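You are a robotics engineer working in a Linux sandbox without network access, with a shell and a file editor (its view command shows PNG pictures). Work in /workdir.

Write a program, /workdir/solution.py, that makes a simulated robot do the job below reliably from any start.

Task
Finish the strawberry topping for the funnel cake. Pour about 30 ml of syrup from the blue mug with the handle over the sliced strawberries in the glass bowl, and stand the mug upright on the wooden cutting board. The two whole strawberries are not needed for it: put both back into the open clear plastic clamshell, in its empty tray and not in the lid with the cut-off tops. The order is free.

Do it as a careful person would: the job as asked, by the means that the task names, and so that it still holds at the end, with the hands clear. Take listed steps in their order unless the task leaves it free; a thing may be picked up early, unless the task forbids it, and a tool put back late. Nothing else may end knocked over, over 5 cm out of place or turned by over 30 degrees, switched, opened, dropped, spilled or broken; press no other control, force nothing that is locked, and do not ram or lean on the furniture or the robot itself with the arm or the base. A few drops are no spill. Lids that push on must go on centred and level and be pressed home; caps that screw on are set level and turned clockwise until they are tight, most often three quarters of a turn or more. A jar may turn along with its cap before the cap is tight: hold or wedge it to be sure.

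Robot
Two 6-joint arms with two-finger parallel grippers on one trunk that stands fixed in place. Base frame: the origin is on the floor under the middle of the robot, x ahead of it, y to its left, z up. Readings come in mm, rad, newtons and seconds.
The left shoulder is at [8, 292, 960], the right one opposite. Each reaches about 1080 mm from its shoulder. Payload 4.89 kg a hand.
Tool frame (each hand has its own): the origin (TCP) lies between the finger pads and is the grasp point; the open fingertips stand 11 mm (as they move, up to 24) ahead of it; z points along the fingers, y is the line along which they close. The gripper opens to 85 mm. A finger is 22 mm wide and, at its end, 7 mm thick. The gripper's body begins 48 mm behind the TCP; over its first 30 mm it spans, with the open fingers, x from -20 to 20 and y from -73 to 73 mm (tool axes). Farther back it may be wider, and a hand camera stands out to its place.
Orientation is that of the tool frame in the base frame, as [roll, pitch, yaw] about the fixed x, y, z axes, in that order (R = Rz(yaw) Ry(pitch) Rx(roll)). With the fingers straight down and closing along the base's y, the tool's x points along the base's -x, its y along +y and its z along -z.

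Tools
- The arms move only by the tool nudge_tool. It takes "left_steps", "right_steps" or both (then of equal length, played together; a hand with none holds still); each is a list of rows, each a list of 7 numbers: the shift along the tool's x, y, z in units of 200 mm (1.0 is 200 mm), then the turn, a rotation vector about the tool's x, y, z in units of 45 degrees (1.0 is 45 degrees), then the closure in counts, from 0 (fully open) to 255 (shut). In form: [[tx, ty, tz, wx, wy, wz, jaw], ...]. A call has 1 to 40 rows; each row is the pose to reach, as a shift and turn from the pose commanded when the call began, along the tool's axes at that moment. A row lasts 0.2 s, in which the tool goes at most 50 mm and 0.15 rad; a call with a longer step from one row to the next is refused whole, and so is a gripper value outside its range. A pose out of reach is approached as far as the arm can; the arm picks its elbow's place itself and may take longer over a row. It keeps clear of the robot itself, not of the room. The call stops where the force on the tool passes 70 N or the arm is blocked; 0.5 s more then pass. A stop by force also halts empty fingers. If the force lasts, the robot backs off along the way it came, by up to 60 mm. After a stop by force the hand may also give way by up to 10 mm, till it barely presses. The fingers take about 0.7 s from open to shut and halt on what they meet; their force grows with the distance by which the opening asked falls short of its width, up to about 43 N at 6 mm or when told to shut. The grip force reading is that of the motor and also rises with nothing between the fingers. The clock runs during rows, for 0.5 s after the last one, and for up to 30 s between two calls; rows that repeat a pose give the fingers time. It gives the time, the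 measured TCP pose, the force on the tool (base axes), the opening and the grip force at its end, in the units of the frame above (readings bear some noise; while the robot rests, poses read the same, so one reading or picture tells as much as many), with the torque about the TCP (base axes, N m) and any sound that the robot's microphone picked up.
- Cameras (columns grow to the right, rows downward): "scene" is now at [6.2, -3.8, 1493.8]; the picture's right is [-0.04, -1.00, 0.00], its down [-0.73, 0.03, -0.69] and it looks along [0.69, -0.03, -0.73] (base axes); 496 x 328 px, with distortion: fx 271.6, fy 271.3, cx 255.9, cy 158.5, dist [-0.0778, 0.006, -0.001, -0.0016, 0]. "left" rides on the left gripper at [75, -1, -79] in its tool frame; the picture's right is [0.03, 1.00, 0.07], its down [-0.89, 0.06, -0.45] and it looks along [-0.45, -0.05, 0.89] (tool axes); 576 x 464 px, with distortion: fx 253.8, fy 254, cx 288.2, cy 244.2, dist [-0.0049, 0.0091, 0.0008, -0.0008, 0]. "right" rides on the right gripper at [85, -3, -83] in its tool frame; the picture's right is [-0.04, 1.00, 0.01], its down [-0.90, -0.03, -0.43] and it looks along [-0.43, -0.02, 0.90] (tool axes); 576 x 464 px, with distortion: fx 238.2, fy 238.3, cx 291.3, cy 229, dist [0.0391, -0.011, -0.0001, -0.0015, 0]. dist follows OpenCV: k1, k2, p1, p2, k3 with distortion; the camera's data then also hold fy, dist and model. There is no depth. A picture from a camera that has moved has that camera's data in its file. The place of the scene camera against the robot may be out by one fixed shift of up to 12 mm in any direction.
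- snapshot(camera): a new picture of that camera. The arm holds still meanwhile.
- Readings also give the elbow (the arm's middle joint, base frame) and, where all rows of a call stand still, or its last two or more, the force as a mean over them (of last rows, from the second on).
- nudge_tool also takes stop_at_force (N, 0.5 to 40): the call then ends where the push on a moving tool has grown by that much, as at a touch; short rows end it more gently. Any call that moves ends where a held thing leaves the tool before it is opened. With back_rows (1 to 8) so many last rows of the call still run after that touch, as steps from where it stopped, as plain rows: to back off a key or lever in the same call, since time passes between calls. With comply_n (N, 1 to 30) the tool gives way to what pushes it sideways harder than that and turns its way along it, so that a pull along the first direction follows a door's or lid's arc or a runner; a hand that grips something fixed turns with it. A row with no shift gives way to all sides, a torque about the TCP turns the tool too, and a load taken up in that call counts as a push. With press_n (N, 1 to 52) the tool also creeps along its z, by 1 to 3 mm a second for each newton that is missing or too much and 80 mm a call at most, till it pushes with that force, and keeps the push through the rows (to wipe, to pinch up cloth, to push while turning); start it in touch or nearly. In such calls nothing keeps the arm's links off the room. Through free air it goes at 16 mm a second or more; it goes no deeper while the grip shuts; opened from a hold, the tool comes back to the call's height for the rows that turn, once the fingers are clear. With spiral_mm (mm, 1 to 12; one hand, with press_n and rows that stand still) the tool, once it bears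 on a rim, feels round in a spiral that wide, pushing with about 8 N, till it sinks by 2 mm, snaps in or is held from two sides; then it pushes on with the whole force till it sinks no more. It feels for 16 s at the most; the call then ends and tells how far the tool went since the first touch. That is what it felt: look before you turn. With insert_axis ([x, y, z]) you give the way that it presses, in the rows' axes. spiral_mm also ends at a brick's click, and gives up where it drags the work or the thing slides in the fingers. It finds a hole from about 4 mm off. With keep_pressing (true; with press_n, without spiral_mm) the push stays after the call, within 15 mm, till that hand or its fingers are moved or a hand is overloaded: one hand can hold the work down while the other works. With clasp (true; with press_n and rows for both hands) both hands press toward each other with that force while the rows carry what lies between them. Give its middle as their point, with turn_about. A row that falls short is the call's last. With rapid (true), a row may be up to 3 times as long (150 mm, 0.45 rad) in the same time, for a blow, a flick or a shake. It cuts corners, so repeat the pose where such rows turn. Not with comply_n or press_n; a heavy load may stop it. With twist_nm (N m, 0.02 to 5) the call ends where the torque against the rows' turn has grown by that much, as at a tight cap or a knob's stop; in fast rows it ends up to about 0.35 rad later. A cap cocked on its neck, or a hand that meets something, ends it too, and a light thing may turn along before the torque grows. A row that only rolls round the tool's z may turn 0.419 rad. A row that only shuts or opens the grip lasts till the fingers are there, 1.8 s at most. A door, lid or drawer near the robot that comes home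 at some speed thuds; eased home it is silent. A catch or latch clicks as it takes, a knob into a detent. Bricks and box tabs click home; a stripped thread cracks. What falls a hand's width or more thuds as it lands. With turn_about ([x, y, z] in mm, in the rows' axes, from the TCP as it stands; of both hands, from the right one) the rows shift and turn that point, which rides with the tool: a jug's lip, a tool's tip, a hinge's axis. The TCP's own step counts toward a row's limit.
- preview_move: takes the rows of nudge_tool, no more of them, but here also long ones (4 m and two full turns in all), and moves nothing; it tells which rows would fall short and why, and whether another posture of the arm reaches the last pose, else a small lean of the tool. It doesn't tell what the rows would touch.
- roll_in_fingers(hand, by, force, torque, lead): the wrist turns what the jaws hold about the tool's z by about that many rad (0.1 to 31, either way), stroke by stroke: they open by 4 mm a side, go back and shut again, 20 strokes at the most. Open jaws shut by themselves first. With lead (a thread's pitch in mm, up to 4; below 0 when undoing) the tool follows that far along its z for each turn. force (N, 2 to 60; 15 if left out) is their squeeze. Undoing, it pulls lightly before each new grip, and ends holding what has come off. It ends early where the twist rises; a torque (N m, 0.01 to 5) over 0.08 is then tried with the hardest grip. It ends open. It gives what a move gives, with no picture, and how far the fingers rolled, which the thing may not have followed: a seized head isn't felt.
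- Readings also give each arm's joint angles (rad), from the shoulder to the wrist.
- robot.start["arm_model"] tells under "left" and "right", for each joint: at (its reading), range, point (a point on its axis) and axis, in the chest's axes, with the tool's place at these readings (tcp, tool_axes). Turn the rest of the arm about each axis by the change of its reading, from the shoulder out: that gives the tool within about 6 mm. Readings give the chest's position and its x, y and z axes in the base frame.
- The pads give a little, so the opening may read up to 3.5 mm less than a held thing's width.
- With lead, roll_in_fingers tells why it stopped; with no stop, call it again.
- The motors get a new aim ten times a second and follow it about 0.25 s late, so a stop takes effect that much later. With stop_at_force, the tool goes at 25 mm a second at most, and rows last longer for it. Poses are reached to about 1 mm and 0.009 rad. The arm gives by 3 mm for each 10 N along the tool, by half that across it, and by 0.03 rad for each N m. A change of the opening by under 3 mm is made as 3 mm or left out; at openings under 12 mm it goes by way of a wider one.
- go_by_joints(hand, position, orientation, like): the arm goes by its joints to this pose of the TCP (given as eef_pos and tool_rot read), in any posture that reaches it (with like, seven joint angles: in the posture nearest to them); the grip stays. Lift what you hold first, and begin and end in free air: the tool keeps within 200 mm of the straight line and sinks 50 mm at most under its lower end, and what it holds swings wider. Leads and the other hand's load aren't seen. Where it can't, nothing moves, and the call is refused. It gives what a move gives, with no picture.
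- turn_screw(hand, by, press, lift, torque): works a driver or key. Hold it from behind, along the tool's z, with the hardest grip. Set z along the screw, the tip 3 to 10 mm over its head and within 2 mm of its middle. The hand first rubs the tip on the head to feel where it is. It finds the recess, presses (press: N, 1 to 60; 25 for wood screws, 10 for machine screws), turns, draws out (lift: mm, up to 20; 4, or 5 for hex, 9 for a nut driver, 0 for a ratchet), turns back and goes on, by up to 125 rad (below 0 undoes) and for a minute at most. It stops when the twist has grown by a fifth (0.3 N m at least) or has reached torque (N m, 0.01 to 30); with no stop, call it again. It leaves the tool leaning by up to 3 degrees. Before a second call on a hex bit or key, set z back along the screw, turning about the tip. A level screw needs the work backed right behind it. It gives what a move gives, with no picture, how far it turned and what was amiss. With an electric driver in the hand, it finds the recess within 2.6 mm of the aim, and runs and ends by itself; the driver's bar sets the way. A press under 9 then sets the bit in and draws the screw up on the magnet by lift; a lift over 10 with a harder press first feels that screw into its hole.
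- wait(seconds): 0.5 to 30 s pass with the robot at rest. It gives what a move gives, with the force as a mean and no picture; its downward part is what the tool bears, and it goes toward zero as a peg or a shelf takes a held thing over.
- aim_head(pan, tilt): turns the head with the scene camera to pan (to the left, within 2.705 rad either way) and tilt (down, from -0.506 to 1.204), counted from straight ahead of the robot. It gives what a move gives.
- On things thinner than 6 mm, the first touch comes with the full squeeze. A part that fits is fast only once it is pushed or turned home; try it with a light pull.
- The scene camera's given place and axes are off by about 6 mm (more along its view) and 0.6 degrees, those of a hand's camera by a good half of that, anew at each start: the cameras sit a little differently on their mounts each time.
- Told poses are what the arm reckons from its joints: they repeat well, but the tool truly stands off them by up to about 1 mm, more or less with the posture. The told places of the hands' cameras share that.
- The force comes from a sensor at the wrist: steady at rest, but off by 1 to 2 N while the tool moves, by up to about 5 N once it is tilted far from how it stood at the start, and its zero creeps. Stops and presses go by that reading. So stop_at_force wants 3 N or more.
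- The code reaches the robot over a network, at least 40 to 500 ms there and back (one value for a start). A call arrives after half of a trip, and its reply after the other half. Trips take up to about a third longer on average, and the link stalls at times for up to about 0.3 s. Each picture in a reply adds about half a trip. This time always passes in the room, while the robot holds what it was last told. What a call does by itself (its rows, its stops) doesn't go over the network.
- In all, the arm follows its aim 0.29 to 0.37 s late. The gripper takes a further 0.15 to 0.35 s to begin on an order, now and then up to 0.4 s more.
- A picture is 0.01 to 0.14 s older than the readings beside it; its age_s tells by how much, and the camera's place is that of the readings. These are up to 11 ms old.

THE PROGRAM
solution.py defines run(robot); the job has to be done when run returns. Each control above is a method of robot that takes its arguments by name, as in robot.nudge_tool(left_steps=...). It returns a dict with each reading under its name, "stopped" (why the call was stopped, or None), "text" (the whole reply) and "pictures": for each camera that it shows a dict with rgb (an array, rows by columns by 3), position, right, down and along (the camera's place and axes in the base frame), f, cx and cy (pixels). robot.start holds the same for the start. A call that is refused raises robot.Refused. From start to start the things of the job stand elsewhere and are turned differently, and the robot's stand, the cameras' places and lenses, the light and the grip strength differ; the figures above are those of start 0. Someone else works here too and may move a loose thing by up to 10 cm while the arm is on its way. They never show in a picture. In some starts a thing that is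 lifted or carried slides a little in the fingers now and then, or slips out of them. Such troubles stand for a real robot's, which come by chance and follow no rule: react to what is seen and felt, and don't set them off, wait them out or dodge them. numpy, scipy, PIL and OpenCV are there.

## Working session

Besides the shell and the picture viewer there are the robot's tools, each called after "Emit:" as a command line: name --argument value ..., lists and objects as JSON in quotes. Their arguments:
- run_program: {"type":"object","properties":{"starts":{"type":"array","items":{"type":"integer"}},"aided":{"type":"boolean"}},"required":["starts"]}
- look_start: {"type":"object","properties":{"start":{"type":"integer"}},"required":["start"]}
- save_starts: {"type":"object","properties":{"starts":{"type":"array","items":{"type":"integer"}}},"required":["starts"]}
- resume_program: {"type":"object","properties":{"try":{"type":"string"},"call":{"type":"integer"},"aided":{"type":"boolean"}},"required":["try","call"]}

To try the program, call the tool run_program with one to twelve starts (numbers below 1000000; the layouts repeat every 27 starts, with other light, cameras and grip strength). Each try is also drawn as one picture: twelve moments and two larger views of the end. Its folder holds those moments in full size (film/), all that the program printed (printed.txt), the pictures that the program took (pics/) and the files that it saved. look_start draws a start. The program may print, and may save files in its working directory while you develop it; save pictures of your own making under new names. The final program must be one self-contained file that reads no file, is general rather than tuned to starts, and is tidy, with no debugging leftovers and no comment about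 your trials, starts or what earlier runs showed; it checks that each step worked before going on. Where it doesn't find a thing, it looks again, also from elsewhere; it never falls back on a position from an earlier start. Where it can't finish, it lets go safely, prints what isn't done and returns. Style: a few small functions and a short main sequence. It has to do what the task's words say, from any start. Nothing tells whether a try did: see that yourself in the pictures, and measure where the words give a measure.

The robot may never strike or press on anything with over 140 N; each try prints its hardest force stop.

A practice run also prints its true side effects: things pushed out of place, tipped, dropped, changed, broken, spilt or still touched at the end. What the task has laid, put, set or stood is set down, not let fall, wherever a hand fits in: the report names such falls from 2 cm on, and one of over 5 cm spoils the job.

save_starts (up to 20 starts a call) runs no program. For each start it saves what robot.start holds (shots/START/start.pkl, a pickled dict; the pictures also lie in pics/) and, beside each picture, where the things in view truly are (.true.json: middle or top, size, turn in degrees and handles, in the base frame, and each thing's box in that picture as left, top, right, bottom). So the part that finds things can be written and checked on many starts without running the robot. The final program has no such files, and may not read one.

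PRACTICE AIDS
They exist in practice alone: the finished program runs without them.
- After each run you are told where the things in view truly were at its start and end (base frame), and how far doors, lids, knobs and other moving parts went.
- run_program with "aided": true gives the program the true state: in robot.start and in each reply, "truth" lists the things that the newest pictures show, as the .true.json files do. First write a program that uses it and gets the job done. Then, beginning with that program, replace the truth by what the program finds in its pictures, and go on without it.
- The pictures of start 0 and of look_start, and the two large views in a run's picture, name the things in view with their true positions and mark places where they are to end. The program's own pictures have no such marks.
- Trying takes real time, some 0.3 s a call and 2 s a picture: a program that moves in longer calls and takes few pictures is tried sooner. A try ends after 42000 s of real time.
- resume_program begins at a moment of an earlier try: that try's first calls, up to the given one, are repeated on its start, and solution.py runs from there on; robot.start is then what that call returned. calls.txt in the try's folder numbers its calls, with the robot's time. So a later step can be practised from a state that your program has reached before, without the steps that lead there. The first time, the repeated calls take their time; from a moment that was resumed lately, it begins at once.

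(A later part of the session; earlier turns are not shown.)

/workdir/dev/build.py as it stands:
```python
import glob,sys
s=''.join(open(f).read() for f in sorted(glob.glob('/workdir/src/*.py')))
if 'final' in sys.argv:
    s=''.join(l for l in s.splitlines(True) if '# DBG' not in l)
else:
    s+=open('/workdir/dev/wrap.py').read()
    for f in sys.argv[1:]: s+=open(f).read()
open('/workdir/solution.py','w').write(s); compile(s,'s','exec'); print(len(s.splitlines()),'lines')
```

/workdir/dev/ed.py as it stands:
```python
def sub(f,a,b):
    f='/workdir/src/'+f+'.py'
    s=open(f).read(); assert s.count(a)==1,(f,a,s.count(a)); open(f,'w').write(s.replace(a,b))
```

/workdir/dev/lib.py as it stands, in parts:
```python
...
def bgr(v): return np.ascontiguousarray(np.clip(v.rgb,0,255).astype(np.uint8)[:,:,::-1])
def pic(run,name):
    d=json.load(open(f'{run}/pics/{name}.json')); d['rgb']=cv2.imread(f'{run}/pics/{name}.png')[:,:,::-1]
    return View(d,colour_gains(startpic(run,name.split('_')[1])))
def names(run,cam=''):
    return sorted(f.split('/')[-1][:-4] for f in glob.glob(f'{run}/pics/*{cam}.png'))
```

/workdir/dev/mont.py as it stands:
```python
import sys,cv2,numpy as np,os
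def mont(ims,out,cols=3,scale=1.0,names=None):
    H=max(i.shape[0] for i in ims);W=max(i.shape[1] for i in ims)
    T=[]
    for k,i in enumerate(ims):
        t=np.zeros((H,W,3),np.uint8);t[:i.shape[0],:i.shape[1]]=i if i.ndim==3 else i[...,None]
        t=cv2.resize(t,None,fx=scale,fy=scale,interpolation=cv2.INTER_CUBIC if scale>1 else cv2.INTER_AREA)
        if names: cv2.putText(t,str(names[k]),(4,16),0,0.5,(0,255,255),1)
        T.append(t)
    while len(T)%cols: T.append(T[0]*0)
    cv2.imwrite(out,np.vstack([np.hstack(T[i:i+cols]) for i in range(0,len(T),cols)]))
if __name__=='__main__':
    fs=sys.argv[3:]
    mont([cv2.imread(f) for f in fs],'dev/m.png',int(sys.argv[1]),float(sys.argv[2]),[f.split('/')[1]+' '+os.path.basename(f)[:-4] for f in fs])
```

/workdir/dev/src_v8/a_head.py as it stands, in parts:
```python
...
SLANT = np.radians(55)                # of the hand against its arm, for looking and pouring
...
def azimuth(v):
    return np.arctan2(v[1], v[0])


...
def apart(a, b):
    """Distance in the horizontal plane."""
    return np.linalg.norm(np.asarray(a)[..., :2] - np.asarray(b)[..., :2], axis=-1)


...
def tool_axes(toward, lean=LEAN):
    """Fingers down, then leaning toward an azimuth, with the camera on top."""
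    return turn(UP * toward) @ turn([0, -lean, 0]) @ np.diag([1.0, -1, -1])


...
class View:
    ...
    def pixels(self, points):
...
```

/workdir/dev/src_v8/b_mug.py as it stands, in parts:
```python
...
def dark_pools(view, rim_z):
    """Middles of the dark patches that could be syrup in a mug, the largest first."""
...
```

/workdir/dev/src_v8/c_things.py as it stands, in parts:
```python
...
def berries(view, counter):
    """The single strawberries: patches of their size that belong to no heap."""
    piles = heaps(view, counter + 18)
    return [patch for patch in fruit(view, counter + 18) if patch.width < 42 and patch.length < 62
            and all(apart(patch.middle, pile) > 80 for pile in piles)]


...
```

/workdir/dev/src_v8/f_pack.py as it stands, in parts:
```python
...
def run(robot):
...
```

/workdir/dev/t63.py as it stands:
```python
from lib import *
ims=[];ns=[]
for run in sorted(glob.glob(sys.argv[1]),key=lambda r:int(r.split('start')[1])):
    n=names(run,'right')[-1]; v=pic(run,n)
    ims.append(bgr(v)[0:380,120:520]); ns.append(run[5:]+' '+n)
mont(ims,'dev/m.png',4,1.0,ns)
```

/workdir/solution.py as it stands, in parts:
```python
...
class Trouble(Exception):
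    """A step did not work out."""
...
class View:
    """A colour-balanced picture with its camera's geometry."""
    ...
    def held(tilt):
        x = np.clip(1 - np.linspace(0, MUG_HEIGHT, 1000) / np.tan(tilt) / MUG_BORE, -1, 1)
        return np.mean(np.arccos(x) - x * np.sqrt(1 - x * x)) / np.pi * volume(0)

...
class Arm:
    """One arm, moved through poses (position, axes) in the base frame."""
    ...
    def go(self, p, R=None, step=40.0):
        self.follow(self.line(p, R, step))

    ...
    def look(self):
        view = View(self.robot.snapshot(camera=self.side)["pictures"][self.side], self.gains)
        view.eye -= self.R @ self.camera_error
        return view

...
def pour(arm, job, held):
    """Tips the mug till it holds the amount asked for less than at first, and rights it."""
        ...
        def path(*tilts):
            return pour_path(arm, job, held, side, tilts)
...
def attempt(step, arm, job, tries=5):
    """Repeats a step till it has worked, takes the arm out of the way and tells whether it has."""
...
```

View /workdir/dev/m.png

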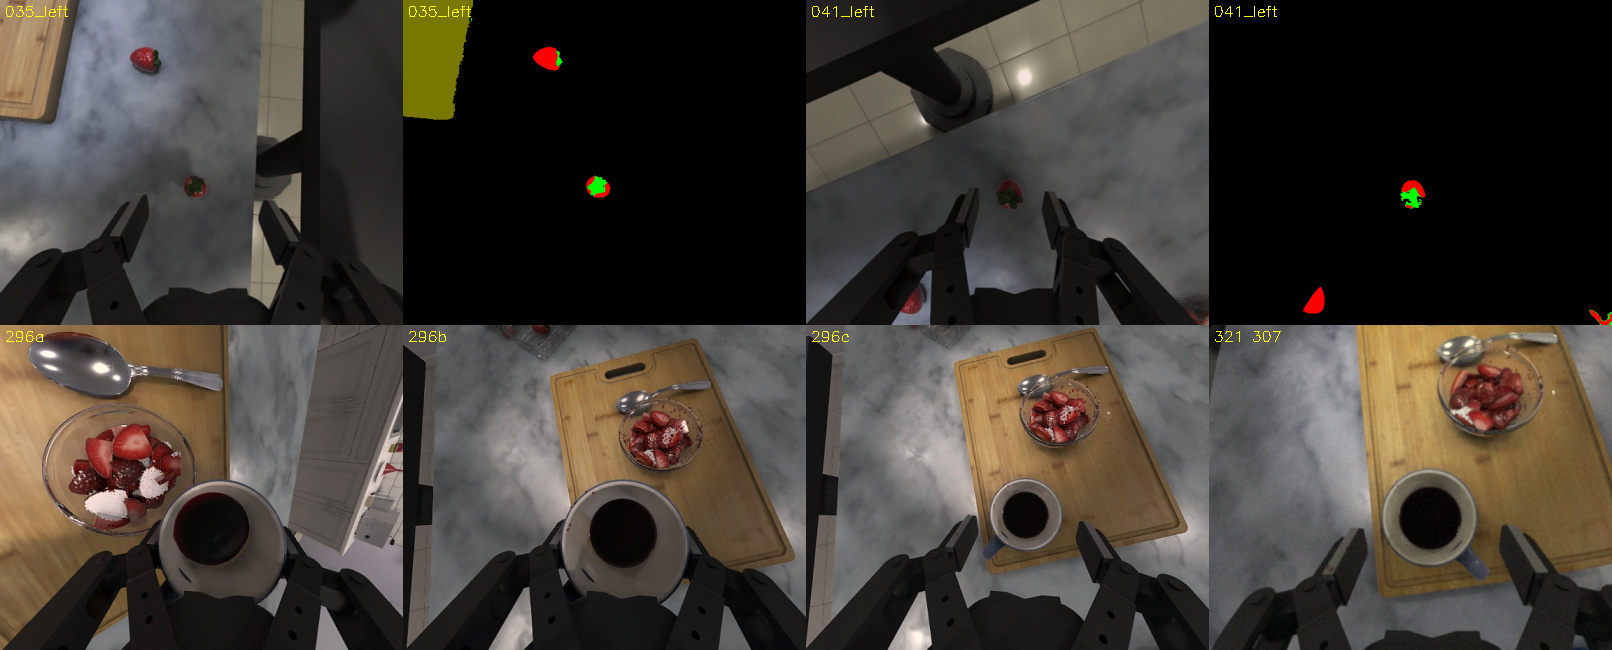

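```bash
cd /workdir; cat > dev/t68.py <<'E'
from lib import *
from multiprocessing import Pool
T={17:(919,(568,56),(505,124),(503,-121)),18:(916,(518,8),(427,188),(614,-418)),19:(920,(576,-125),(462,-126),(515,-274)),20:(911,(563,-120),(611,-216),(511,-535)),21:(913,(564,-112),(664,158),(557,-332)),22:(917,(605,-58),(551,-132),(537,-522)),23:(911,(595,44),(442,368),(673,-370)),24:(916,(416,-20),(262,78),(419,-198)),25:(923,(565,-56),(497,100),(578,-218)),26:(908,(610,4),(458,136),(617,-464)),0:(920,(598,18),(588,357),(547,-404)),3:(920,(494,22),(574,364),(446,-458)),6:(922,(572,-40),(671,219),(495,-182)),9:(922,(525,-80),(691,84),(474,-553)),12:(919,(592,-41),(440,-30),(504,-223)),15:(925,(530,-72),(463,103),(464,-487))}
def one(run):
    t=T[int(run.split('start')[1])%27]; z=t[0]-18; out=[]; N=names(run,'left'); done=set()
    P=[np.array(json.load(open(f'{run}/pics/{n}.json'))['position']) for n in N]
    for k in range(len(N)-1):
        if abs(P[k][2]-z-230)<5 and P[k+1][2]<z+215:
            b=min(t[1:3],key=lambda b:apart(b,P[k]))
            if apart(b,P[k])>30 or b in done: continue
            done.add(b)
            e=[min(berries(pic(run,n),z),key=lambda s:apart(s.middle,b)).middle[:2]-b for n in N[k:k+2]]
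            out.append([np.linalg.norm(x) for x in (e[0],e[1],(e[0]+e[1])/2,e[0]-e[1])])
    o=[]
    for n in names(run,'right')[1:]:
        e=np.array(json.load(open(f'{run}/pics/{n}.json'))['position'])
        if abs(e[2]-z-420)<8 and e[0]<600 and len(o)<3:
            v=pic(run,n); h=azimuth(e-[60,-420,0])+SLANT; R=tool_axes(h); tcp=v.eye-R@[80,0,-81]
            pads=v.pixels(tcp+np.outer([-46,46],R[:,1]))
            o.append(' '.join(f"{'M' if apart(p,t[3])<45 else 'x'}{np.linalg.norm(pads-v.pixels(p),axis=1).min():.0f}" for p in dark_pools(v,z+95) if p[0]>320 and p[1]<180))
    return run[5:],out,o
with Pool(2) as p: res=p.map(one,sorted(glob.glob('runs/03[34]_*')))
for r in res: print(r[0],np.round(r[1]).astype(int).tolist(),r[2])
A=np.array(sum((r[1] for r in res),[])); print(A.mean(0),A.max(0))
E
timeout 300 python3 dev/t68.py 2>&1 | tail -26; grep -n "portions" src/*.py
```

```text
033_start17 [[1, 4, 1, 5], [3, 5, 4, 3]] ['M178', 'M102 x59']
033_start18 [[6, 7, 5, 8], [6, 7, 4, 10]] ['M74 x66 x166 x20', 'x167', 'M66 x147']
033_start19 [[2, 2, 2, 1], [2, 6, 4, 4]] ['M128 x146', 'M128 x147']
033_start20 [[2, 5, 3, 6]] ['M64 x161', 'M77 x125 x177']
033_start21 [[3, 5, 4, 5], [4, 1, 2, 2]] ['M125', 'M126']
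033_start22 [[2, 3, 1, 4], [1, 3, 2, 2]] ['M49', 'M97 x201']
033_start23 [[2, 2, 1, 4], [3, 4, 2, 5]] ['M100 x194']
033_start24 [[3, 5, 3, 5]] ['M105', 'M73 x39']
033_start25 [[4, 1, 2, 3], [3, 6, 4, 6]] ['M180 x153', 'x56 M61 x215 x216']
033_start26 [[1, 5, 3, 4], [2, 1, 2, 1]] ['x188', 'M40 x165', 'x188']
034_start288 [[8, 10, 3, 17]] ['M64 x145 x153', 'M65']
034_start290 [[5, 5, 3, 8], [7, 8, 7, 1]] ['M77 x167', 'M92 x205']
034_start294 [[5, 5, 4, 4], [5, 5, 4, 6]] ['M117 x146', 'M90']
034_start296 [[1, 2, 1, 3], [1, 3, 2, 2]] ['', 'M30 x146', '']
034_start297 [[0, 2, 1, 2], [1, 3, 1, 4]] ['M90 x188', 'M93 x189']
034_start300 [[3, 3, 1, 5], [3, 4, 3, 4]] ['M122', 'M123']
034_start303 [[2, 4, 2, 5], [3, 3, 3, 1]] ['M157 x191', 'M89 x148']
034_start306 [[3, 7, 5, 5], [4, 2, 3, 3]] ['M78 x160', 'M96 x204']
034_start309 [[4, 5, 4, 4], [2, 3, 1, 5]] ['M134 x36', 'M94 x42 x39']
034_start312 [[3, 2, 2, 3], [3, 4, 3, 4]] ['M64 x116 x66', 'M71 x184']
034_start317 [[6, 7, 5, 7], [4, 2, 2, 5]] ['M72', 'M86 x203']
034_start321 [[4, 4, 3, 4], [4, 4, 3, 5]] ['x28 M132', 'x34 M131', 'M132']
[3.2  4.13 2.86 4.52] [ 7.54 10.32  7.23 17.05]
src/e_pour.py:198:    tilt = brim_tilt(job.full - POUR_ML) + OVERTILT * (1 + job.portions)
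src/e_pour.py:211:        job.portions += 1
src/e_pour.py:237:    if not job.portions:
src/f_pack.py:233:                          full=None, syrup=None, portions=0, taken=0, obstacles=[])
```

```bash
cd /workdir && python3 - <<'E'
import sys; sys.path.insert(0,'dev')
from ed import sub
sub('f_pack','''    if not any(apart(seen.middle, berry.middle) < 13 for seen in berries(arm.look(), job.counter)):
        raise Trouble("the strawberry is not where it was")
''','''    again = [seen.middle for seen in berries(arm.look(), job.counter) if apart(seen.middle, berry.middle) < 25]
    if not again:
        raise Trouble("the strawberry is not where it was")
    arm.go(above + (again[0] - berry.middle) / 2, R, step=4)
''')
sub('f_pack','''        for _ in range(2):
            steps = [(step, arm) for step, arm in steps if not attempt(step, arm, job)]''','''        for tries in (5, 2):
            steps = [(step, arm) for step, arm in steps if not attempt(step, arm, job, tries)]''')
sub('d_arm','p[0] > 270 and','p[0] > 320 and')
sub('d_arm','''    def survey(self''','''    def behind_pad(self, view, p):
        """Whether a point shows next to one of the open pads, which are as dark as syrup."""
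        pads = view.pixels(self.p + np.outer([-46, 46], self.R[:, 1]))
        return apart(pads, view.pixels(p)).min() < 45

    def survey(self''')
sub('d_arm','np.array([400, -600 * self.inward,','np.array([480, -500 * self.inward,')
sub('e_pour','''        for pool in filter(arm.faces, dark_pools(survey, rim)):
''','''        pools = filter(arm.faces, dark_pools(survey, rim))
        for pool in sorted(pools, key=lambda pool: arm.behind_pad(survey, pool)):
''')
sub('a_head','OVERTILT = 0.01                       # for the syrup that the lip holds back','OVERTILTS = (0.005, 0.015, 0.025)     # for the syrup that the lip holds back, portion by portion')
sub('a_head','CLEARANCE = 16.0','CLEARANCE = 21.0')
sub('e_pour','def pour(arm, job, held):','def pour(arm, job, held, overtilt):')
sub('e_pour','OVERTILT * (1 + job.portions)','overtilt')
sub('e_pour','''    for _ in range(3):
        if held.firm''','''    for overtilt in OVERTILTS:
        if held.firm''')
sub('e_pour','            pour(arm, job, held)\n','            pour(arm, job, held, overtilt)\n')
E
python3 dev/build.py final && diff dev/solution_final_v8.py solution.py; awk 'length>120' solution.py; python3 - <<'E'
import sys,pickle; sys.path.insert(0,'/workdir')
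import solution as S, numpy as np
from types import SimpleNamespace
st=pickle.load(open('/workdir/shots/0/start.pkl','rb'))
a=S.Arm(SimpleNamespace(start=st),'right'); v=S.View(st['pictures']['right'])
pad=a.p+46*a.R[:,1]
print(sorted([v.eye+3*(pad-v.eye),np.array([200.,-136,900])],key=lambda p:a.behind_pad(v,p)))
E
cp solution.py dev/solution_final_v9.py; cp -r src dev/src_v9; rm -rf __pycache__
```

```text
996 lines
49,50c49,50
< CLEARANCE = 16.0                      # mug above the rim of the bowl
< OVERTILT = 0.01                       # for the syrup that the lip holds back
---
> CLEARANCE = 21.0                      # mug above the rim of the bowl
> OVERTILTS = (0.005, 0.015, 0.025)     # for the syrup that the lip holds back, portion by portion
489c489,494
<         return p[0] > 270 and abs(p[1] - self.base[1]) < 600
---
>         return p[0] > 320 and abs(p[1] - self.base[1]) < 600
> 
>     def behind_pad(self, view, p):
>         """Whether a point shows next to one of the open pads, which are as dark as syrup."""
>         pads = view.pixels(self.p + np.outer([-46, 46], self.R[:, 1]))
>         return apart(pads, view.pixels(p)).min() < 45
507c512
<         self.play(self.line(np.array([400, -600 * self.inward, COUNTER + 350]), tool_axes(1.8 * self.inward, 0)))
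---
>         self.play(self.line(np.array([480, -500 * self.inward, COUNTER + 350]), tool_axes(1.8 * self.inward, 0)))
576c581,582
<         for pool in filter(arm.faces, dark_pools(survey, rim)):
---
>         pools = filter(arm.faces, dark_pools(survey, rim))
>         for pool in sorted(pools, key=lambda pool: arm.behind_pad(survey, pool)):
699c705
< def pour(arm, job, held):
---
> def pour(arm, job, held, overtilt):
702c708
<     tilt = brim_tilt(job.full - POUR_ML) + OVERTILT * (1 + job.portions)
---
>     tilt = brim_tilt(job.full - POUR_ML) + overtilt
745c751
<     for _ in range(3):
---
>     for overtilt in OVERTILTS:
747c753
<             pour(arm, job, held)
---
>             pour(arm, job, held, overtilt)
867c873,874
<     if not any(apart(seen.middle, berry.middle) < 13 for seen in berries(arm.look(), job.counter)):
---
>     again = [seen.middle for seen in berries(arm.look(), job.counter) if apart(seen.middle, berry.middle) < 25]
>     if not again:
868a876
>     arm.go(above + (again[0] - berry.middle) / 2, R, step=4)
985,986c993,994
<         for _ in range(2):
<             steps = [(step, arm) for step, arm in steps if not attempt(step, arm, job)]
---
>         for tries in (5, 2):
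>             steps = [(step, arm) for step, arm in steps if not attempt(step, arm, job, tries)]
[array([ 200., -136.,  900.]), array([ 533.08178618,    6.99995153, 1103.21821381])]
```

Emit:
run_program --starts '[348,342,350,344,325,328,331,334,338,375]'

```text
start 348: the program ran to its end; ended at 296 s after 242 calls; force stops 0; side effects: none; picture: runs/035_start348/film.png
truly, at the start (base frame, mm): mug middle [419.0, -198.0, 946.0], turned -12.0 degrees; glass bowl middle [690.0, -166.0, 941.0], turned -96.0 degrees; cutting board top [601.0, -186.0, 916.0], turned -96.0 degrees; strawberry middle [416.0, -20.0, 911.0], turned -96.0 degrees; strawberry clamshell middle [996.0, 175.0, 917.0], turned -175.0 degrees; strawberry middle [262.0, 78.0, 919.0], turned 44.0 degrees
truly, at the end (base frame, mm): mug middle [590.0, -315.0, 964.0], turned -59.0 degrees; glass bowl middle [691.0, -166.0, 941.0], turned -96.0 degrees; cutting board top [601.0, -186.0, 916.0], turned -96.0 degrees; strawberry middle [988.0, 130.0, 916.0], turned 79.0 degrees; strawberry clamshell middle [995.0, 175.0, 917.0], turned -175.0 degrees; strawberry middle [973.0, 215.0, 912.0], turned -108.0 degrees; teaspoon middle [611.0, -576.0, 905.0], turned -36.0 degrees; sugar dish middle [709.0, -542.0, 921.0], turned -123.0 degrees; tea towel middle [755.0, 529.0, 901.0], its own corners [[602.0, 660.0, 899.0], [603.0, 655.0, 901.0], [610.0, 656.0, 902.0], [615.0, 655.0, 904.0]], 27% lying open
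truly, parts that move: scraps tub lid turns from 0 (shut) to 108 (open) degrees: -0 at the start, -0 to -0 on the way, -0 at the end; scraps tub handle turns from -138 (shut) to 138 (open) degrees: -138 at the start, -138 to -138 on the way, -138 at the end; clamshell lid turns from 0 (shut) to 180 (open) degrees: 180 at the start, 180 to 180 on the way, 180 at the end; left island cupboard door turns from 0 (shut) to 108 (open) degrees: 0 at the start, 0 to 0 on the way, 0 at the end
Both strawberries lie in the tray.
Poured 31 ml; the mug stands on the board.

start 342: the program ran to its end; ended at 276 s after 235 calls; force stops 0; side effects: none; picture: runs/035_start342/film.png
truly, at the start (base frame, mm): mug middle [614.0, -418.0, 945.0], turned 8.0 degrees; glass bowl middle [808.0, -105.0, 941.0], turned -90.0 degrees; cutting board top [721.0, -135.0, 916.0], turned -90.0 degrees; strawberry middle [518.0, 8.0, 910.0], turned -90.0 degrees; strawberry clamshell middle [875.0, 342.0, 916.0], turned 163.0 degrees; strawberry middle [427.0, 188.0, 919.0], turned 154.0 degrees; strawberry slice middle [773.0, -146.0, 962.0], turned -121.0 degrees; strawberry slice middle [767.0, -103.0, 955.0], turned 0.0 degrees; strawberry slice middle [797.0, -139.0, 956.0], turned 11.0 degrees; strawberry slice middle [777.0, -87.0, 953.0], turned 157.0 degrees; strawberry slice middle [792.0, -106.0, 952.0], turned -1.0 degrees; strawberry slice middle [804.0, -101.0, 957.0], turned -82.0 degrees; strawberry slice middle [817.0, -138.0, 953.0], turned -32.0 degrees; teaspoon middle [663.0, -527.0, 905.0], turned -9.0 degrees; strawberry slice middle [823.0, -115.0, 957.0], turned 127.0 degrees; strawberry slice middle [835.0, -108.0, 968.0], turned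 -155.0 degrees
truly, at the end (base frame, mm): mug middle [729.0, -246.0, 963.0], turned 32.0 degrees; glass bowl middle [808.0, -105.0, 941.0], turned -90.0 degrees; cutting board top [721.0, -135.0, 916.0], turned -90.0 degrees; strawberry middle [867.0, 328.0, 912.0], turned 80.0 degrees; strawberry clamshell middle [876.0, 341.0, 916.0], turned 163.0 degrees; strawberry middle [910.0, 381.0, 912.0], turned -62.0 degrees; teaspoon middle [663.0, -527.0, 905.0], turned -9.0 degrees; strawberry top middle [737.0, 415.0, 904.0], turned 160.0 degrees; strawberry top middle [721.0, 347.0, 919.0], turned 128.0 degrees; strawberry top middle [736.0, 382.0, 909.0], turned 133.0 degrees; strawberry top middle [710.0, 324.0, 910.0], turned 146.0 degrees
truly, parts that move: top utensil unit drawer slides from 0 (shut) to 475 (open) mm: 0 at the start, 0 to 0 on the way, 0 at the end; clamshell lid turns from 0 (shut) to 180 (open) degrees: 180 at the start, 180 to 180 on the way, 180 at the end; top cutlery unit drawer slides from 0 (shut) to 475 (open) mm: 0 at the start, 0 to 0 on the way, 0 at the end; left island cupboard door turns from 0 (shut) to 108 (open) degrees: 0 at the start, 0 to 0 on the way, 0 at the end; second utensil unit drawer slides from 0 (shut) to 475 (open) mm: 0 at the start, 0 to 0 on the way, 0 at the end
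Both strawberries lie in the tray.
Poured 33 ml; the mug stands on the board.

start 350: the program ran to its end; ended at 261 s after 247 calls; force stops 0; side effects: none; picture: runs/035_start350/film.png
truly, at the start (base frame, mm): mug middle [617.0, -464.0, 938.0], turned -179.0 degrees; glass bowl middle [900.0, -106.0, 934.0], turned -89.0 degrees; cutting board top [814.0, -137.0, 908.0], turned -89.0 degrees; strawberry middle [610.0, 4.0, 903.0], turned -89.0 degrees; strawberry clamshell middle [740.0, 273.0, 909.0], turned 132.0 degrees; strawberry middle [458.0, 136.0, 911.0], turned 74.0 degrees
truly, at the end (base frame, mm): mug middle [789.0, -264.0, 956.0], turned -144.0 degrees; glass bowl middle [901.0, -106.0, 934.0], turned -89.0 degrees; cutting board top [814.0, -137.0, 908.0], turned -89.0 degrees; strawberry middle [712.0, 269.0, 905.0], turned 74.0 degrees; strawberry clamshell middle [740.0, 273.0, 909.0], turned 132.0 degrees; strawberry middle [780.0, 272.0, 907.0], turned 176.0 degrees; strawberry top middle [610.0, 355.0, 912.0], turned 97.0 degrees; strawberry top middle [589.0, 341.0, 903.0], turned 115.0 degrees; strawberry top middle [641.0, 378.0, 901.0], turned 102.0 degrees; strawberry top middle [658.0, 406.0, 897.0], turned 129.0 degrees; clamshell lid middle [655.0, 367.0, 904.0], turned to 180.0 degrees (shut 0.0, open 180.0); strawberry top middle [637.0, 338.0, 901.0], turned 117.0 degrees; strawberry top middle [683.0, 393.0, 898.0], turned 123.0 degrees; strawberry top middle [667.0, 370.0, 897.0], turned 179.0 degrees; strawberry top middle [675.0, 339.0, 901.0], turned 123.0 degrees; strawberry top middle [629.0, 300.0, 901.0], turned 112.0 degrees
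truly, parts that move: clamshell lid turns from 0 (shut) to 180 (open) degrees: 180 at the start, 180 to 180 on the way, 180 at the end; top utensil unit drawer slides from 0 (shut) to 475 (open) mm: 0 at the start, 0 to 0 on the way, 0 at the end; kitchen scale tare button slides from 0 (shut) to 2 (open) mm: -0 at the start, -0 to -0 on the way, -0 at the end; left island cupboard door turns from 0 (shut) to 108 (open) degrees: 0 at the start, 0 to 0 on the way, 0 at the end; top cutlery unit drawer slides from 0 (shut) to 475 (open) mm: 0 at the start, 0 to 0 on the way, 0 at the end
Both strawberries lie in the tray.
Poured 28 ml; the mug stands on the board.

start 344: the program ran to its end; ended at 404 s after 333 calls; force stops 0; side effects: spilled 6 ml or g; something was spilt; picture: runs/035_start344/film.png
truly, at the start (base frame, mm): mug middle [511.0, -535.0, 941.0], turned 6.0 degrees; glass bowl middle [843.0, -255.0, 937.0], turned -94.0 degrees; cutting board top [754.0, -278.0, 911.0], turned -94.0 degrees; strawberry middle [563.0, -120.0, 906.0], turned -94.0 degrees; strawberry clamshell middle [796.0, 131.0, 912.0], turned 130.0 degrees; strawberry middle [611.0, -216.0, 914.0], turned -133.0 degrees; strawberry slice middle [805.0, -293.0, 957.0], turned -125.0 degrees; strawberry slice middle [802.0, -249.0, 951.0], turned -4.0 degrees; strawberry slice middle [829.0, -288.0, 952.0], turned 6.0 degrees; strawberry slice middle [814.0, -234.0, 949.0], turned 153.0 degrees; strawberry top middle [648.0, 205.0, 906.0], turned 113.0 degrees; strawberry slice middle [827.0, -255.0, 947.0], turned -5.0 degrees
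truly, at the end (base frame, mm): mug middle [743.0, -360.0, 959.0], turned 55.0 degrees; glass bowl middle [843.0, -256.0, 937.0], turned -94.0 degrees; cutting board top [754.0, -278.0, 911.0], turned -94.0 degrees; strawberry middle [816.0, 144.0, 909.0], turned 72.0 degrees; strawberry clamshell middle [796.0, 131.0, 912.0], turned 130.0 degrees; strawberry middle [799.0, 116.0, 908.0], turned -106.0 degrees
truly, parts that move: top utensil unit drawer slides from 0 (shut) to 475 (open) mm: 0 at the start, 0 to 0 on the way, 0 at the end; clamshell lid turns from 0 (shut) to 180 (open) degrees: 180 at the start, 180 to 180 on the way, 180 at the end; top cutlery unit drawer slides from 0 (shut) to 475 (open) mm: 0 at the start, 0 to 0 on the way, 0 at the end; kitchen scale tare button slides from 0 (shut) to 2 (open) mm: -0 at the start, -0 to -0 on the way, -0 at the end
Both strawberries lie in the tray.
Trouble: the bowl is not in sight
Trouble: the bowl is not in sight
Poured 30 ml; the mug stands on the board.

start 325: the program ran to its end; ended at 248 s after 228 calls; force stops 0; side effects: none; picture: runs/035_start325/film.png
truly, at the start (base frame, mm): mug middle [634.0, -481.0, 939.0], turned -90.0 degrees; glass bowl middle [863.0, -68.0, 935.0], turned -87.0 degrees; cutting board top [778.0, -102.0, 910.0], turned -87.0 degrees; strawberry middle [569.0, 32.0, 904.0], turned -87.0 degrees; strawberry clamshell middle [688.0, 274.0, 910.0], turned 116.0 degrees; strawberry middle [407.0, 223.0, 913.0], turned -158.0 degrees; strawberry top middle [589.0, 332.0, 902.0], turned 96.0 degrees; strawberry top middle [562.0, 383.0, 904.0], turned 99.0 degrees; strawberry top middle [586.0, 390.0, 913.0], turned 81.0 degrees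; strawberry top middle [607.0, 366.0, 902.0], turned 100.0 degrees; strawberry top middle [644.0, 356.0, 902.0], turned 107.0 degrees; clamshell lid middle [633.0, 388.0, 905.0], turned to 180.0 degrees (shut 0.0, open 180.0); strawberry top middle [622.0, 403.0, 903.0], turned 86.0 degrees; strawberry slice middle [831.0, -110.0, 956.0], turned -118.0 degrees; strawberry top middle [645.0, 388.0, 898.0], turned 163.0 degrees
truly, at the end (base frame, mm): mug middle [786.0, -228.0, 957.0], turned -61.0 degrees; glass bowl middle [863.0, -69.0, 935.0], turned -87.0 degrees; cutting board top [778.0, -102.0, 910.0], turned -87.0 degrees; strawberry middle [707.0, 270.0, 910.0], turned 113.0 degrees; strawberry clamshell middle [688.0, 274.0, 910.0], turned 116.0 degrees; strawberry middle [675.0, 243.0, 906.0], turned 53.0 degrees; strawberry top middle [587.0, 390.0, 913.0], turned 81.0 degrees; strawberry top middle [562.0, 383.0, 904.0], turned 99.0 degrees; strawberry top middle [622.0, 403.0, 903.0], turned 86.0 degrees; strawberry top middle [607.0, 366.0, 902.0], turned 100.0 degrees; clamshell lid middle [633.0, 388.0, 905.0], turned to 180.0 degrees (shut 0.0, open 180.0); strawberry top middle [647.0, 425.0, 898.0], turned 113.0 degrees; strawberry top middle [589.0, 332.0, 902.0], turned 96.0 degrees; strawberry top middle [645.0, 388.0, 898.0], turned 163.0 degrees; strawberry top middle [667.0, 405.0, 899.0], turned 107.0 degrees; strawberry top middle [644.0, 356.0, 902.0], turned 107.0 degrees
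truly, parts that move: clamshell lid turns from 0 (shut) to 180 (open) degrees: 180 at the start, 180 to 180 on the way, 180 at the end; top utensil unit drawer slides from 0 (shut) to 475 (open) mm: 0 at the start, 0 to 0 on the way, 0 at the end
Both strawberries lie in the tray.
Poured 33 ml; the mug stands on the board.

start 328: the program ran to its end; ended at 358 s after 232 calls; force stops 0; side effects: none; picture: runs/035_start328/film.png
truly, at the start (base frame, mm): mug middle [519.0, -262.0, 941.0], turned 169.0 degrees; glass bowl middle [819.0, -244.0, 936.0], turned -95.0 degrees; cutting board top [730.0, -265.0, 911.0], turned -95.0 degrees; strawberry middle [542.0, -104.0, 906.0], turned -95.0 degrees; strawberry clamshell middle [927.0, 220.0, 912.0], turned -133.0 degrees; strawberry middle [473.0, 27.0, 914.0], turned 144.0 degrees
truly, at the end (base frame, mm): mug middle [720.0, -360.0, 959.0], turned 62.0 degrees; glass bowl middle [819.0, -243.0, 936.0], turned -95.0 degrees; cutting board top [730.0, -265.0, 911.0], turned -95.0 degrees; strawberry middle [910.0, 225.0, 908.0], turned 73.0 degrees; strawberry clamshell middle [928.0, 220.0, 912.0], turned -134.0 degrees; strawberry middle [962.0, 188.0, 907.0], turned 24.0 degrees; teaspoon middle [662.0, -592.0, 900.0], turned 28.0 degrees
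truly, parts that move: clamshell lid turns from 0 (shut) to 180 (open) degrees: 180 at the start, 180 to 180 on the way, 180 at the end
Both strawberries lie in the tray.
Poured 27 ml; the mug stands on the board.

start 331: the program ran to its end; ended at 254 s after 228 calls; force stops 0; side effects: none; picture: runs/035_start331/film.png
truly, at the start (base frame, mm): mug middle [560.0, -353.0, 940.0], turned -88.0 degrees; glass bowl middle [868.0, -82.0, 936.0], turned -89.0 degrees; cutting board top [782.0, -113.0, 911.0], turned -89.0 degrees; strawberry middle [577.0, 26.0, 905.0], turned -89.0 degrees; strawberry clamshell middle [683.0, 318.0, 911.0], turned 92.0 degrees; strawberry middle [715.0, 204.0, 914.0], turned -155.0 degrees; strawberry top middle [616.0, 411.0, 903.0], turned 71.0 degrees; strawberry top middle [677.0, 411.0, 904.0], turned 82.0 degrees; strawberry top middle [647.0, 435.0, 904.0], turned 76.0 degrees; strawberry top middle [639.0, 466.0, 915.0], turned 55.0 degrees; strawberry top middle [614.0, 471.0, 903.0], turned 70.0 degrees; clamshell lid middle [680.0, 445.0, 907.0], turned to 178.9 degrees (shut 0.0, open 180.0); strawberry top middle [691.0, 439.0, 900.0], turned 138.0 degrees; strawberry top middle [677.0, 463.0, 905.0], turned 62.0 degrees; strawberry top middle [718.0, 447.0, 901.0], turned 82.0 degrees; strawberry top middle [709.0, 473.0, 901.0], turned 89.0 degrees
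truly, at the end (base frame, mm): mug middle [778.0, -247.0, 958.0], turned -75.0 degrees; glass bowl middle [868.0, -82.0, 936.0], turned -89.0 degrees; cutting board top [782.0, -113.0, 911.0], turned -89.0 degrees; strawberry middle [705.0, 301.0, 911.0], turned 88.0 degrees; strawberry clamshell middle [683.0, 318.0, 911.0], turned 92.0 degrees; strawberry middle [669.0, 302.0, 907.0], turned 2.0 degrees; strawberry top middle [639.0, 466.0, 915.0], turned 55.0 degrees; strawberry top middle [614.0, 471.0, 903.0], turned 70.0 degrees; strawberry top middle [616.0, 411.0, 903.0], turned 71.0 degrees; strawberry top middle [647.0, 435.0, 904.0], turned 76.0 degrees; strawberry top middle [677.0, 463.0, 905.0], turned 62.0 degrees; clamshell lid middle [680.0, 445.0, 907.0], turned to 179.0 degrees (shut 0.0, open 180.0); strawberry top middle [677.0, 411.0, 904.0], turned 82.0 degrees; strawberry top middle [691.0, 439.0, 900.0], turned 138.0 degrees; strawberry top middle [709.0, 473.0, 901.0], turned 89.0 degrees; strawberry top middle [718.0, 447.0, 901.0], turned 82.0 degrees
truly, parts that move: clamshell lid turns from 0 (shut) to 180 (open) degrees: 178.9 at the start, 178.9 to 179 on the way, 179 at the end; top cutlery unit drawer slides from 0 (shut) to 475 (open) mm: 0 at the start, 0 to 0 on the way, 0 at the end; second cutlery unit drawer slides from 0 (shut) to 475 (open) mm: 0 at the start, 0 to 0 on the way, 0 at the end
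Both strawberries lie in the tray.
Poured 26 ml; the mug stands on the board.

start 334: the program ran to its end; ended at 279 s after 252 calls; force stops 0; side effects: none; picture: runs/035_start334/film.png
truly, at the start (base frame, mm): mug middle [626.0, -268.0, 956.0], turned -54.0 degrees; glass bowl middle [909.0, -23.0, 952.0], turned -85.0 degrees; cutting board top [824.0, -60.0, 927.0], turned -85.0 degrees; strawberry middle [611.0, 67.0, 921.0], turned -85.0 degrees; strawberry clamshell middle [1095.0, 403.0, 927.0], turned -116.0 degrees; strawberry middle [514.0, 328.0, 929.0], turned 106.0 degrees
truly, at the end (base frame, mm): mug middle [833.0, -184.0, 974.0], turned -54.0 degrees; glass bowl middle [909.0, -23.0, 952.0], turned -85.0 degrees; cutting board top [824.0, -60.0, 927.0], turned -85.0 degrees; strawberry middle [1114.0, 406.0, 926.0], turned 85.0 degrees; strawberry clamshell middle [1095.0, 403.0, 927.0], turned -116.0 degrees; strawberry middle [1038.0, 410.0, 923.0], turned 134.0 degrees
truly, parts that move: clamshell lid turns from 0 (shut) to 180 (open) degrees: 180 at the start, 180 to 180 on the way, 180 at the end; top cutlery unit drawer slides from 0 (shut) to 475 (open) mm: 0 at the start, 0 to 0 on the way, 0 at the end; second cutlery unit drawer slides from 0 (shut) to 475 (open) mm: 0 at the start, 0 to 0 on the way, 0 at the end; top utensil unit drawer slides from 0 (shut) to 475 (open) mm: 0 at the start, 0 to 0 on the way, 0 at the end
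Both strawberries lie in the tray.
Poured 33 ml; the mug stands on the board.

start 338: the program ran to its end; ended at 286 s after 267 calls; force stops 0; side effects: none; picture: runs/035_start338/film.png
truly, at the start (base frame, mm): mug middle [427.0, -270.0, 950.0], turned 134.0 degrees; glass bowl middle [757.0, -97.0, 946.0], turned -87.0 degrees; cutting board top [672.0, -131.0, 921.0], turned -87.0 degrees; strawberry middle [463.0, 2.0, 915.0], turned -87.0 degrees; strawberry clamshell middle [1011.0, 304.0, 921.0], turned -24.0 degrees; strawberry middle [494.0, 205.0, 924.0], turned 134.0 degrees
truly, at the end (base frame, mm): mug middle [670.0, -233.0, 968.0], turned 77.0 degrees; glass bowl middle [757.0, -97.0, 946.0], turned -87.0 degrees; cutting board top [672.0, -131.0, 921.0], turned -87.0 degrees; strawberry middle [998.0, 275.0, 917.0], turned 77.0 degrees; strawberry clamshell middle [1011.0, 304.0, 921.0], turned -24.0 degrees; strawberry middle [993.0, 342.0, 917.0], turned -30.0 degrees; teaspoon middle [642.0, -552.0, 910.0], turned -24.0 degrees; tea towel middle [709.0, 599.0, 906.0], its own corners [[536.0, 704.0, 904.0], [538.0, 699.0, 905.0], [544.0, 701.0, 907.0], [549.0, 701.0, 909.0]], 27% lying open
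truly, parts that move: scraps tub lid turns from 0 (shut) to 108 (open) degrees: -0 at the start, -0 to -0 on the way, -0 at the end; clamshell lid turns from 0 (shut) to 180 (open) degrees: 180 at the start, 180 to 180 on the way, 180 at the end; second cutlery unit drawer slides from 0 (shut) to 475 (open) mm: 0 at the start, 0 to 0 on the way, 0 at the end; scraps tub handle turns from -138 (shut) to 138 (open) degrees: -138 at the start, -138 to -138 on the way, -138 at the end
Both strawberries lie in the tray.
Trouble: the mug slid in the fingers
Poured 30 ml; the mug stands on the board.

start 375: the program ran to its end; ended at 318 s after 234 calls; force stops 0; side effects: none; picture: runs/035_start375/film.png
truly, at the start (base frame, mm): mug middle [419.0, -198.0, 946.0], turned -12.0 degrees; glass bowl middle [690.0, -166.0, 941.0], turned -96.0 degrees; cutting board top [601.0, -186.0, 916.0], turned -96.0 degrees; strawberry middle [416.0, -20.0, 911.0], turned -96.0 degrees; strawberry clamshell middle [996.0, 175.0, 917.0], turned -175.0 degrees; strawberry middle [262.0, 78.0, 919.0], turned 44.0 degrees; strawberry slice middle [651.0, -202.0, 962.0], turned -128.0 degrees; strawberry slice middle [650.0, -159.0, 956.0], turned -6.0 degrees; strawberry slice middle [675.0, -198.0, 957.0], turned 4.0 degrees; strawberry slice middle [662.0, -144.0, 954.0], turned 151.0 degrees; strawberry slice middle [674.0, -165.0, 952.0], turned -8.0 degrees; strawberry slice middle [687.0, -161.0, 958.0], turned -89.0 degrees; strawberry slice middle [678.0, -131.0, 948.0], turned -54.0 degrees; strawberry slice middle [696.0, -199.0, 954.0], turned -39.0 degrees; strawberry slice middle [704.0, -177.0, 958.0], turned 120.0 degrees; strawberry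 slice middle [717.0, -172.0, 968.0], turned -162.0 degrees
truly, at the end (base frame, mm): mug middle [584.0, -321.0, 964.0], turned -64.0 degrees; glass bowl middle [690.0, -166.0, 941.0], turned -96.0 degrees; cutting board top [601.0, -186.0, 916.0], turned -96.0 degrees; strawberry middle [988.0, 127.0, 916.0], turned 81.0 degrees; strawberry clamshell middle [996.0, 175.0, 917.0], turned -175.0 degrees; strawberry middle [969.0, 196.0, 913.0], turned 131.0 degrees; teaspoon middle [611.0, -576.0, 905.0], turned -36.0 degrees; sugar dish middle [709.0, -542.0, 921.0], turned -123.0 degrees; tea towel middle [755.0, 529.0, 901.0], its own corners [[602.0, 660.0, 899.0], [603.0, 655.0, 901.0], [610.0, 656.0, 902.0], [615.0, 655.0, 904.0]], 27% lying open
truly, parts that move: scraps tub lid turns from 0 (shut) to 108 (open) degrees: -0 at the start, -0 to -0 on the way, -0 at the end; scraps tub handle turns from -138 (shut) to 138 (open) degrees: -138 at the start, -138 to -138 on the way, -138 at the end; clamshell lid turns from 0 (shut) to 180 (open) degrees: 180 at the start, 180 to 180 on the way, 180 at the end; left island cupboard door turns from 0 (shut) to 108 (open) degrees: 0 at the start, 0 to 0 on the way, 0 at the end
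Both strawberries lie in the tray.
Poured 28 ml; the mug stands on the board.
```

```bash
cd /workdir; cmp solution.py dev/solution_final_v9.py && echo same; python3 dev/t63.py "runs/035_*"; cp dev/m.png dev/m2.png; python3 - <<'E'
import sys; sys.path.insert(0,'dev')
from lib import *
r='runs/035_start344'; ims=[];ns=[]
for n in names(r,'right'):
    v=pic(r,n)
    if int(n[:3])>200:
        print(n,v.eye.round(),v.axes[2].round(2))
        if v.eye[2]<1200 and v.eye[0]>700: ims.append(bgr(v)); ns.append(n)
mont(ims,'dev/m.png',5,0.55,ns)
E
```

```text
same
210_right [ 800. -129. 1315.] [ 0.03  0.12 -0.99]
212_right [ 683. -286. 1370.] [ 0.12  0.06 -0.99]
215_right [ 501. -580. 1314.] [ 0.1   0.07 -0.99]
219_right [ 493. -534. 1198.] [ 0.1   0.08 -0.99]
221_right [ 492. -534. 1145.] [-0.09  0.09 -0.99]
223_right [ 492. -532. 1144.] [ 0.1   0.08 -0.99]
225_right [ 494. -531. 1144.] [ 0.1   0.07 -0.99]
229_right [ 509. -521. 1079.] [ 0.1   0.07 -0.99]
231_right [ 509. -521. 1079.] [ 0.1   0.07 -0.99]
234_right [ 596. -449. 1102.] [ 0.05  0.12 -0.99]
240_right [ 744. -344. 1167.] [ 0.06  0.11 -0.99]
244_right [ 835. -210. 1109.] [ 0.48 -0.51 -0.71]
249_right [ 745. -344. 1168.] [ 0.06  0.11 -0.99]
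254_right [ 833. -206. 1100.] [ 0.51 -0.54 -0.67]
268_right [ 800. -131. 1314.] [ 0.03  0.12 -0.99]
270_right [ 684. -287. 1371.] [ 0.12  0.06 -0.99]
274_right [ 499. -580. 1314.] [ 0.1   0.07 -0.99]
277_right [ 592. -464. 1198.] [ 0.08  0.09 -0.99]
279_right [ 586. -469. 1144.] [-0.1   0.08 -0.99]
281_right [ 589. -466. 1144.] [ 0.08  0.09 -0.99]
283_right [ 588. -466. 1144.] [ 0.09  0.09 -0.99]
287_right [ 603. -451. 1079.] [ 0.08  0.09 -0.99]
289_right [ 602. -451. 1079.] [ 0.08  0.09 -0.99]
292_right [ 596. -448. 1102.] [ 0.05  0.12 -0.99]
297_right [ 751. -348. 1166.] [ 0.05  0.11 -0.99]
302_right [ 831. -206. 1101.] [ 0.51 -0.54 -0.67]
316_right [ 802. -128. 1312.] [ 0.02  0.12 -0.99]
318_right [ 683. -287. 1370.] [ 0.12  0.06 -0.99]
321_right [ 500. -379. 1315.] [ 0.07  0.11 -0.99]
325_right [ 859. -592. 1194.] [ 0.08  0.08 -0.99]
328_right [ 858. -593. 1200.] [ 0.13 -0.01 -0.99]
331_right [ 499. -379. 1312.] [ 0.13  0.02 -0.99]
334_right [ 592. -472. 1197.] [ 0.07  0.1  -0.99]
336_right [ 586. -471. 1144.] [-0.12  0.04 -0.99]
338_right [ 588. -469. 1145.] [ 0.05  0.12 -0.99]
341_right [ 588. -466. 1143.] [ 0.06  0.11 -0.99]
344_right [ 597. -450. 1079.] [ 0.06  0.12 -0.99]
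346_right [ 597. -450. 1079.] [ 0.06  0.12 -0.99]
349_right [ 597. -449. 1101.] [ 0.06  0.11 -0.99]
354_right [ 752. -347. 1167.] [ 0.06  0.11 -0.99]
359_right [ 832. -207. 1100.] [ 0.51 -0.54 -0.67]
363_right [ 745. -346. 1167.] [ 0.05  0.11 -0.99]
371_right [ 734. -373. 1162.] [ 0.05  0.12 -0.99]
```

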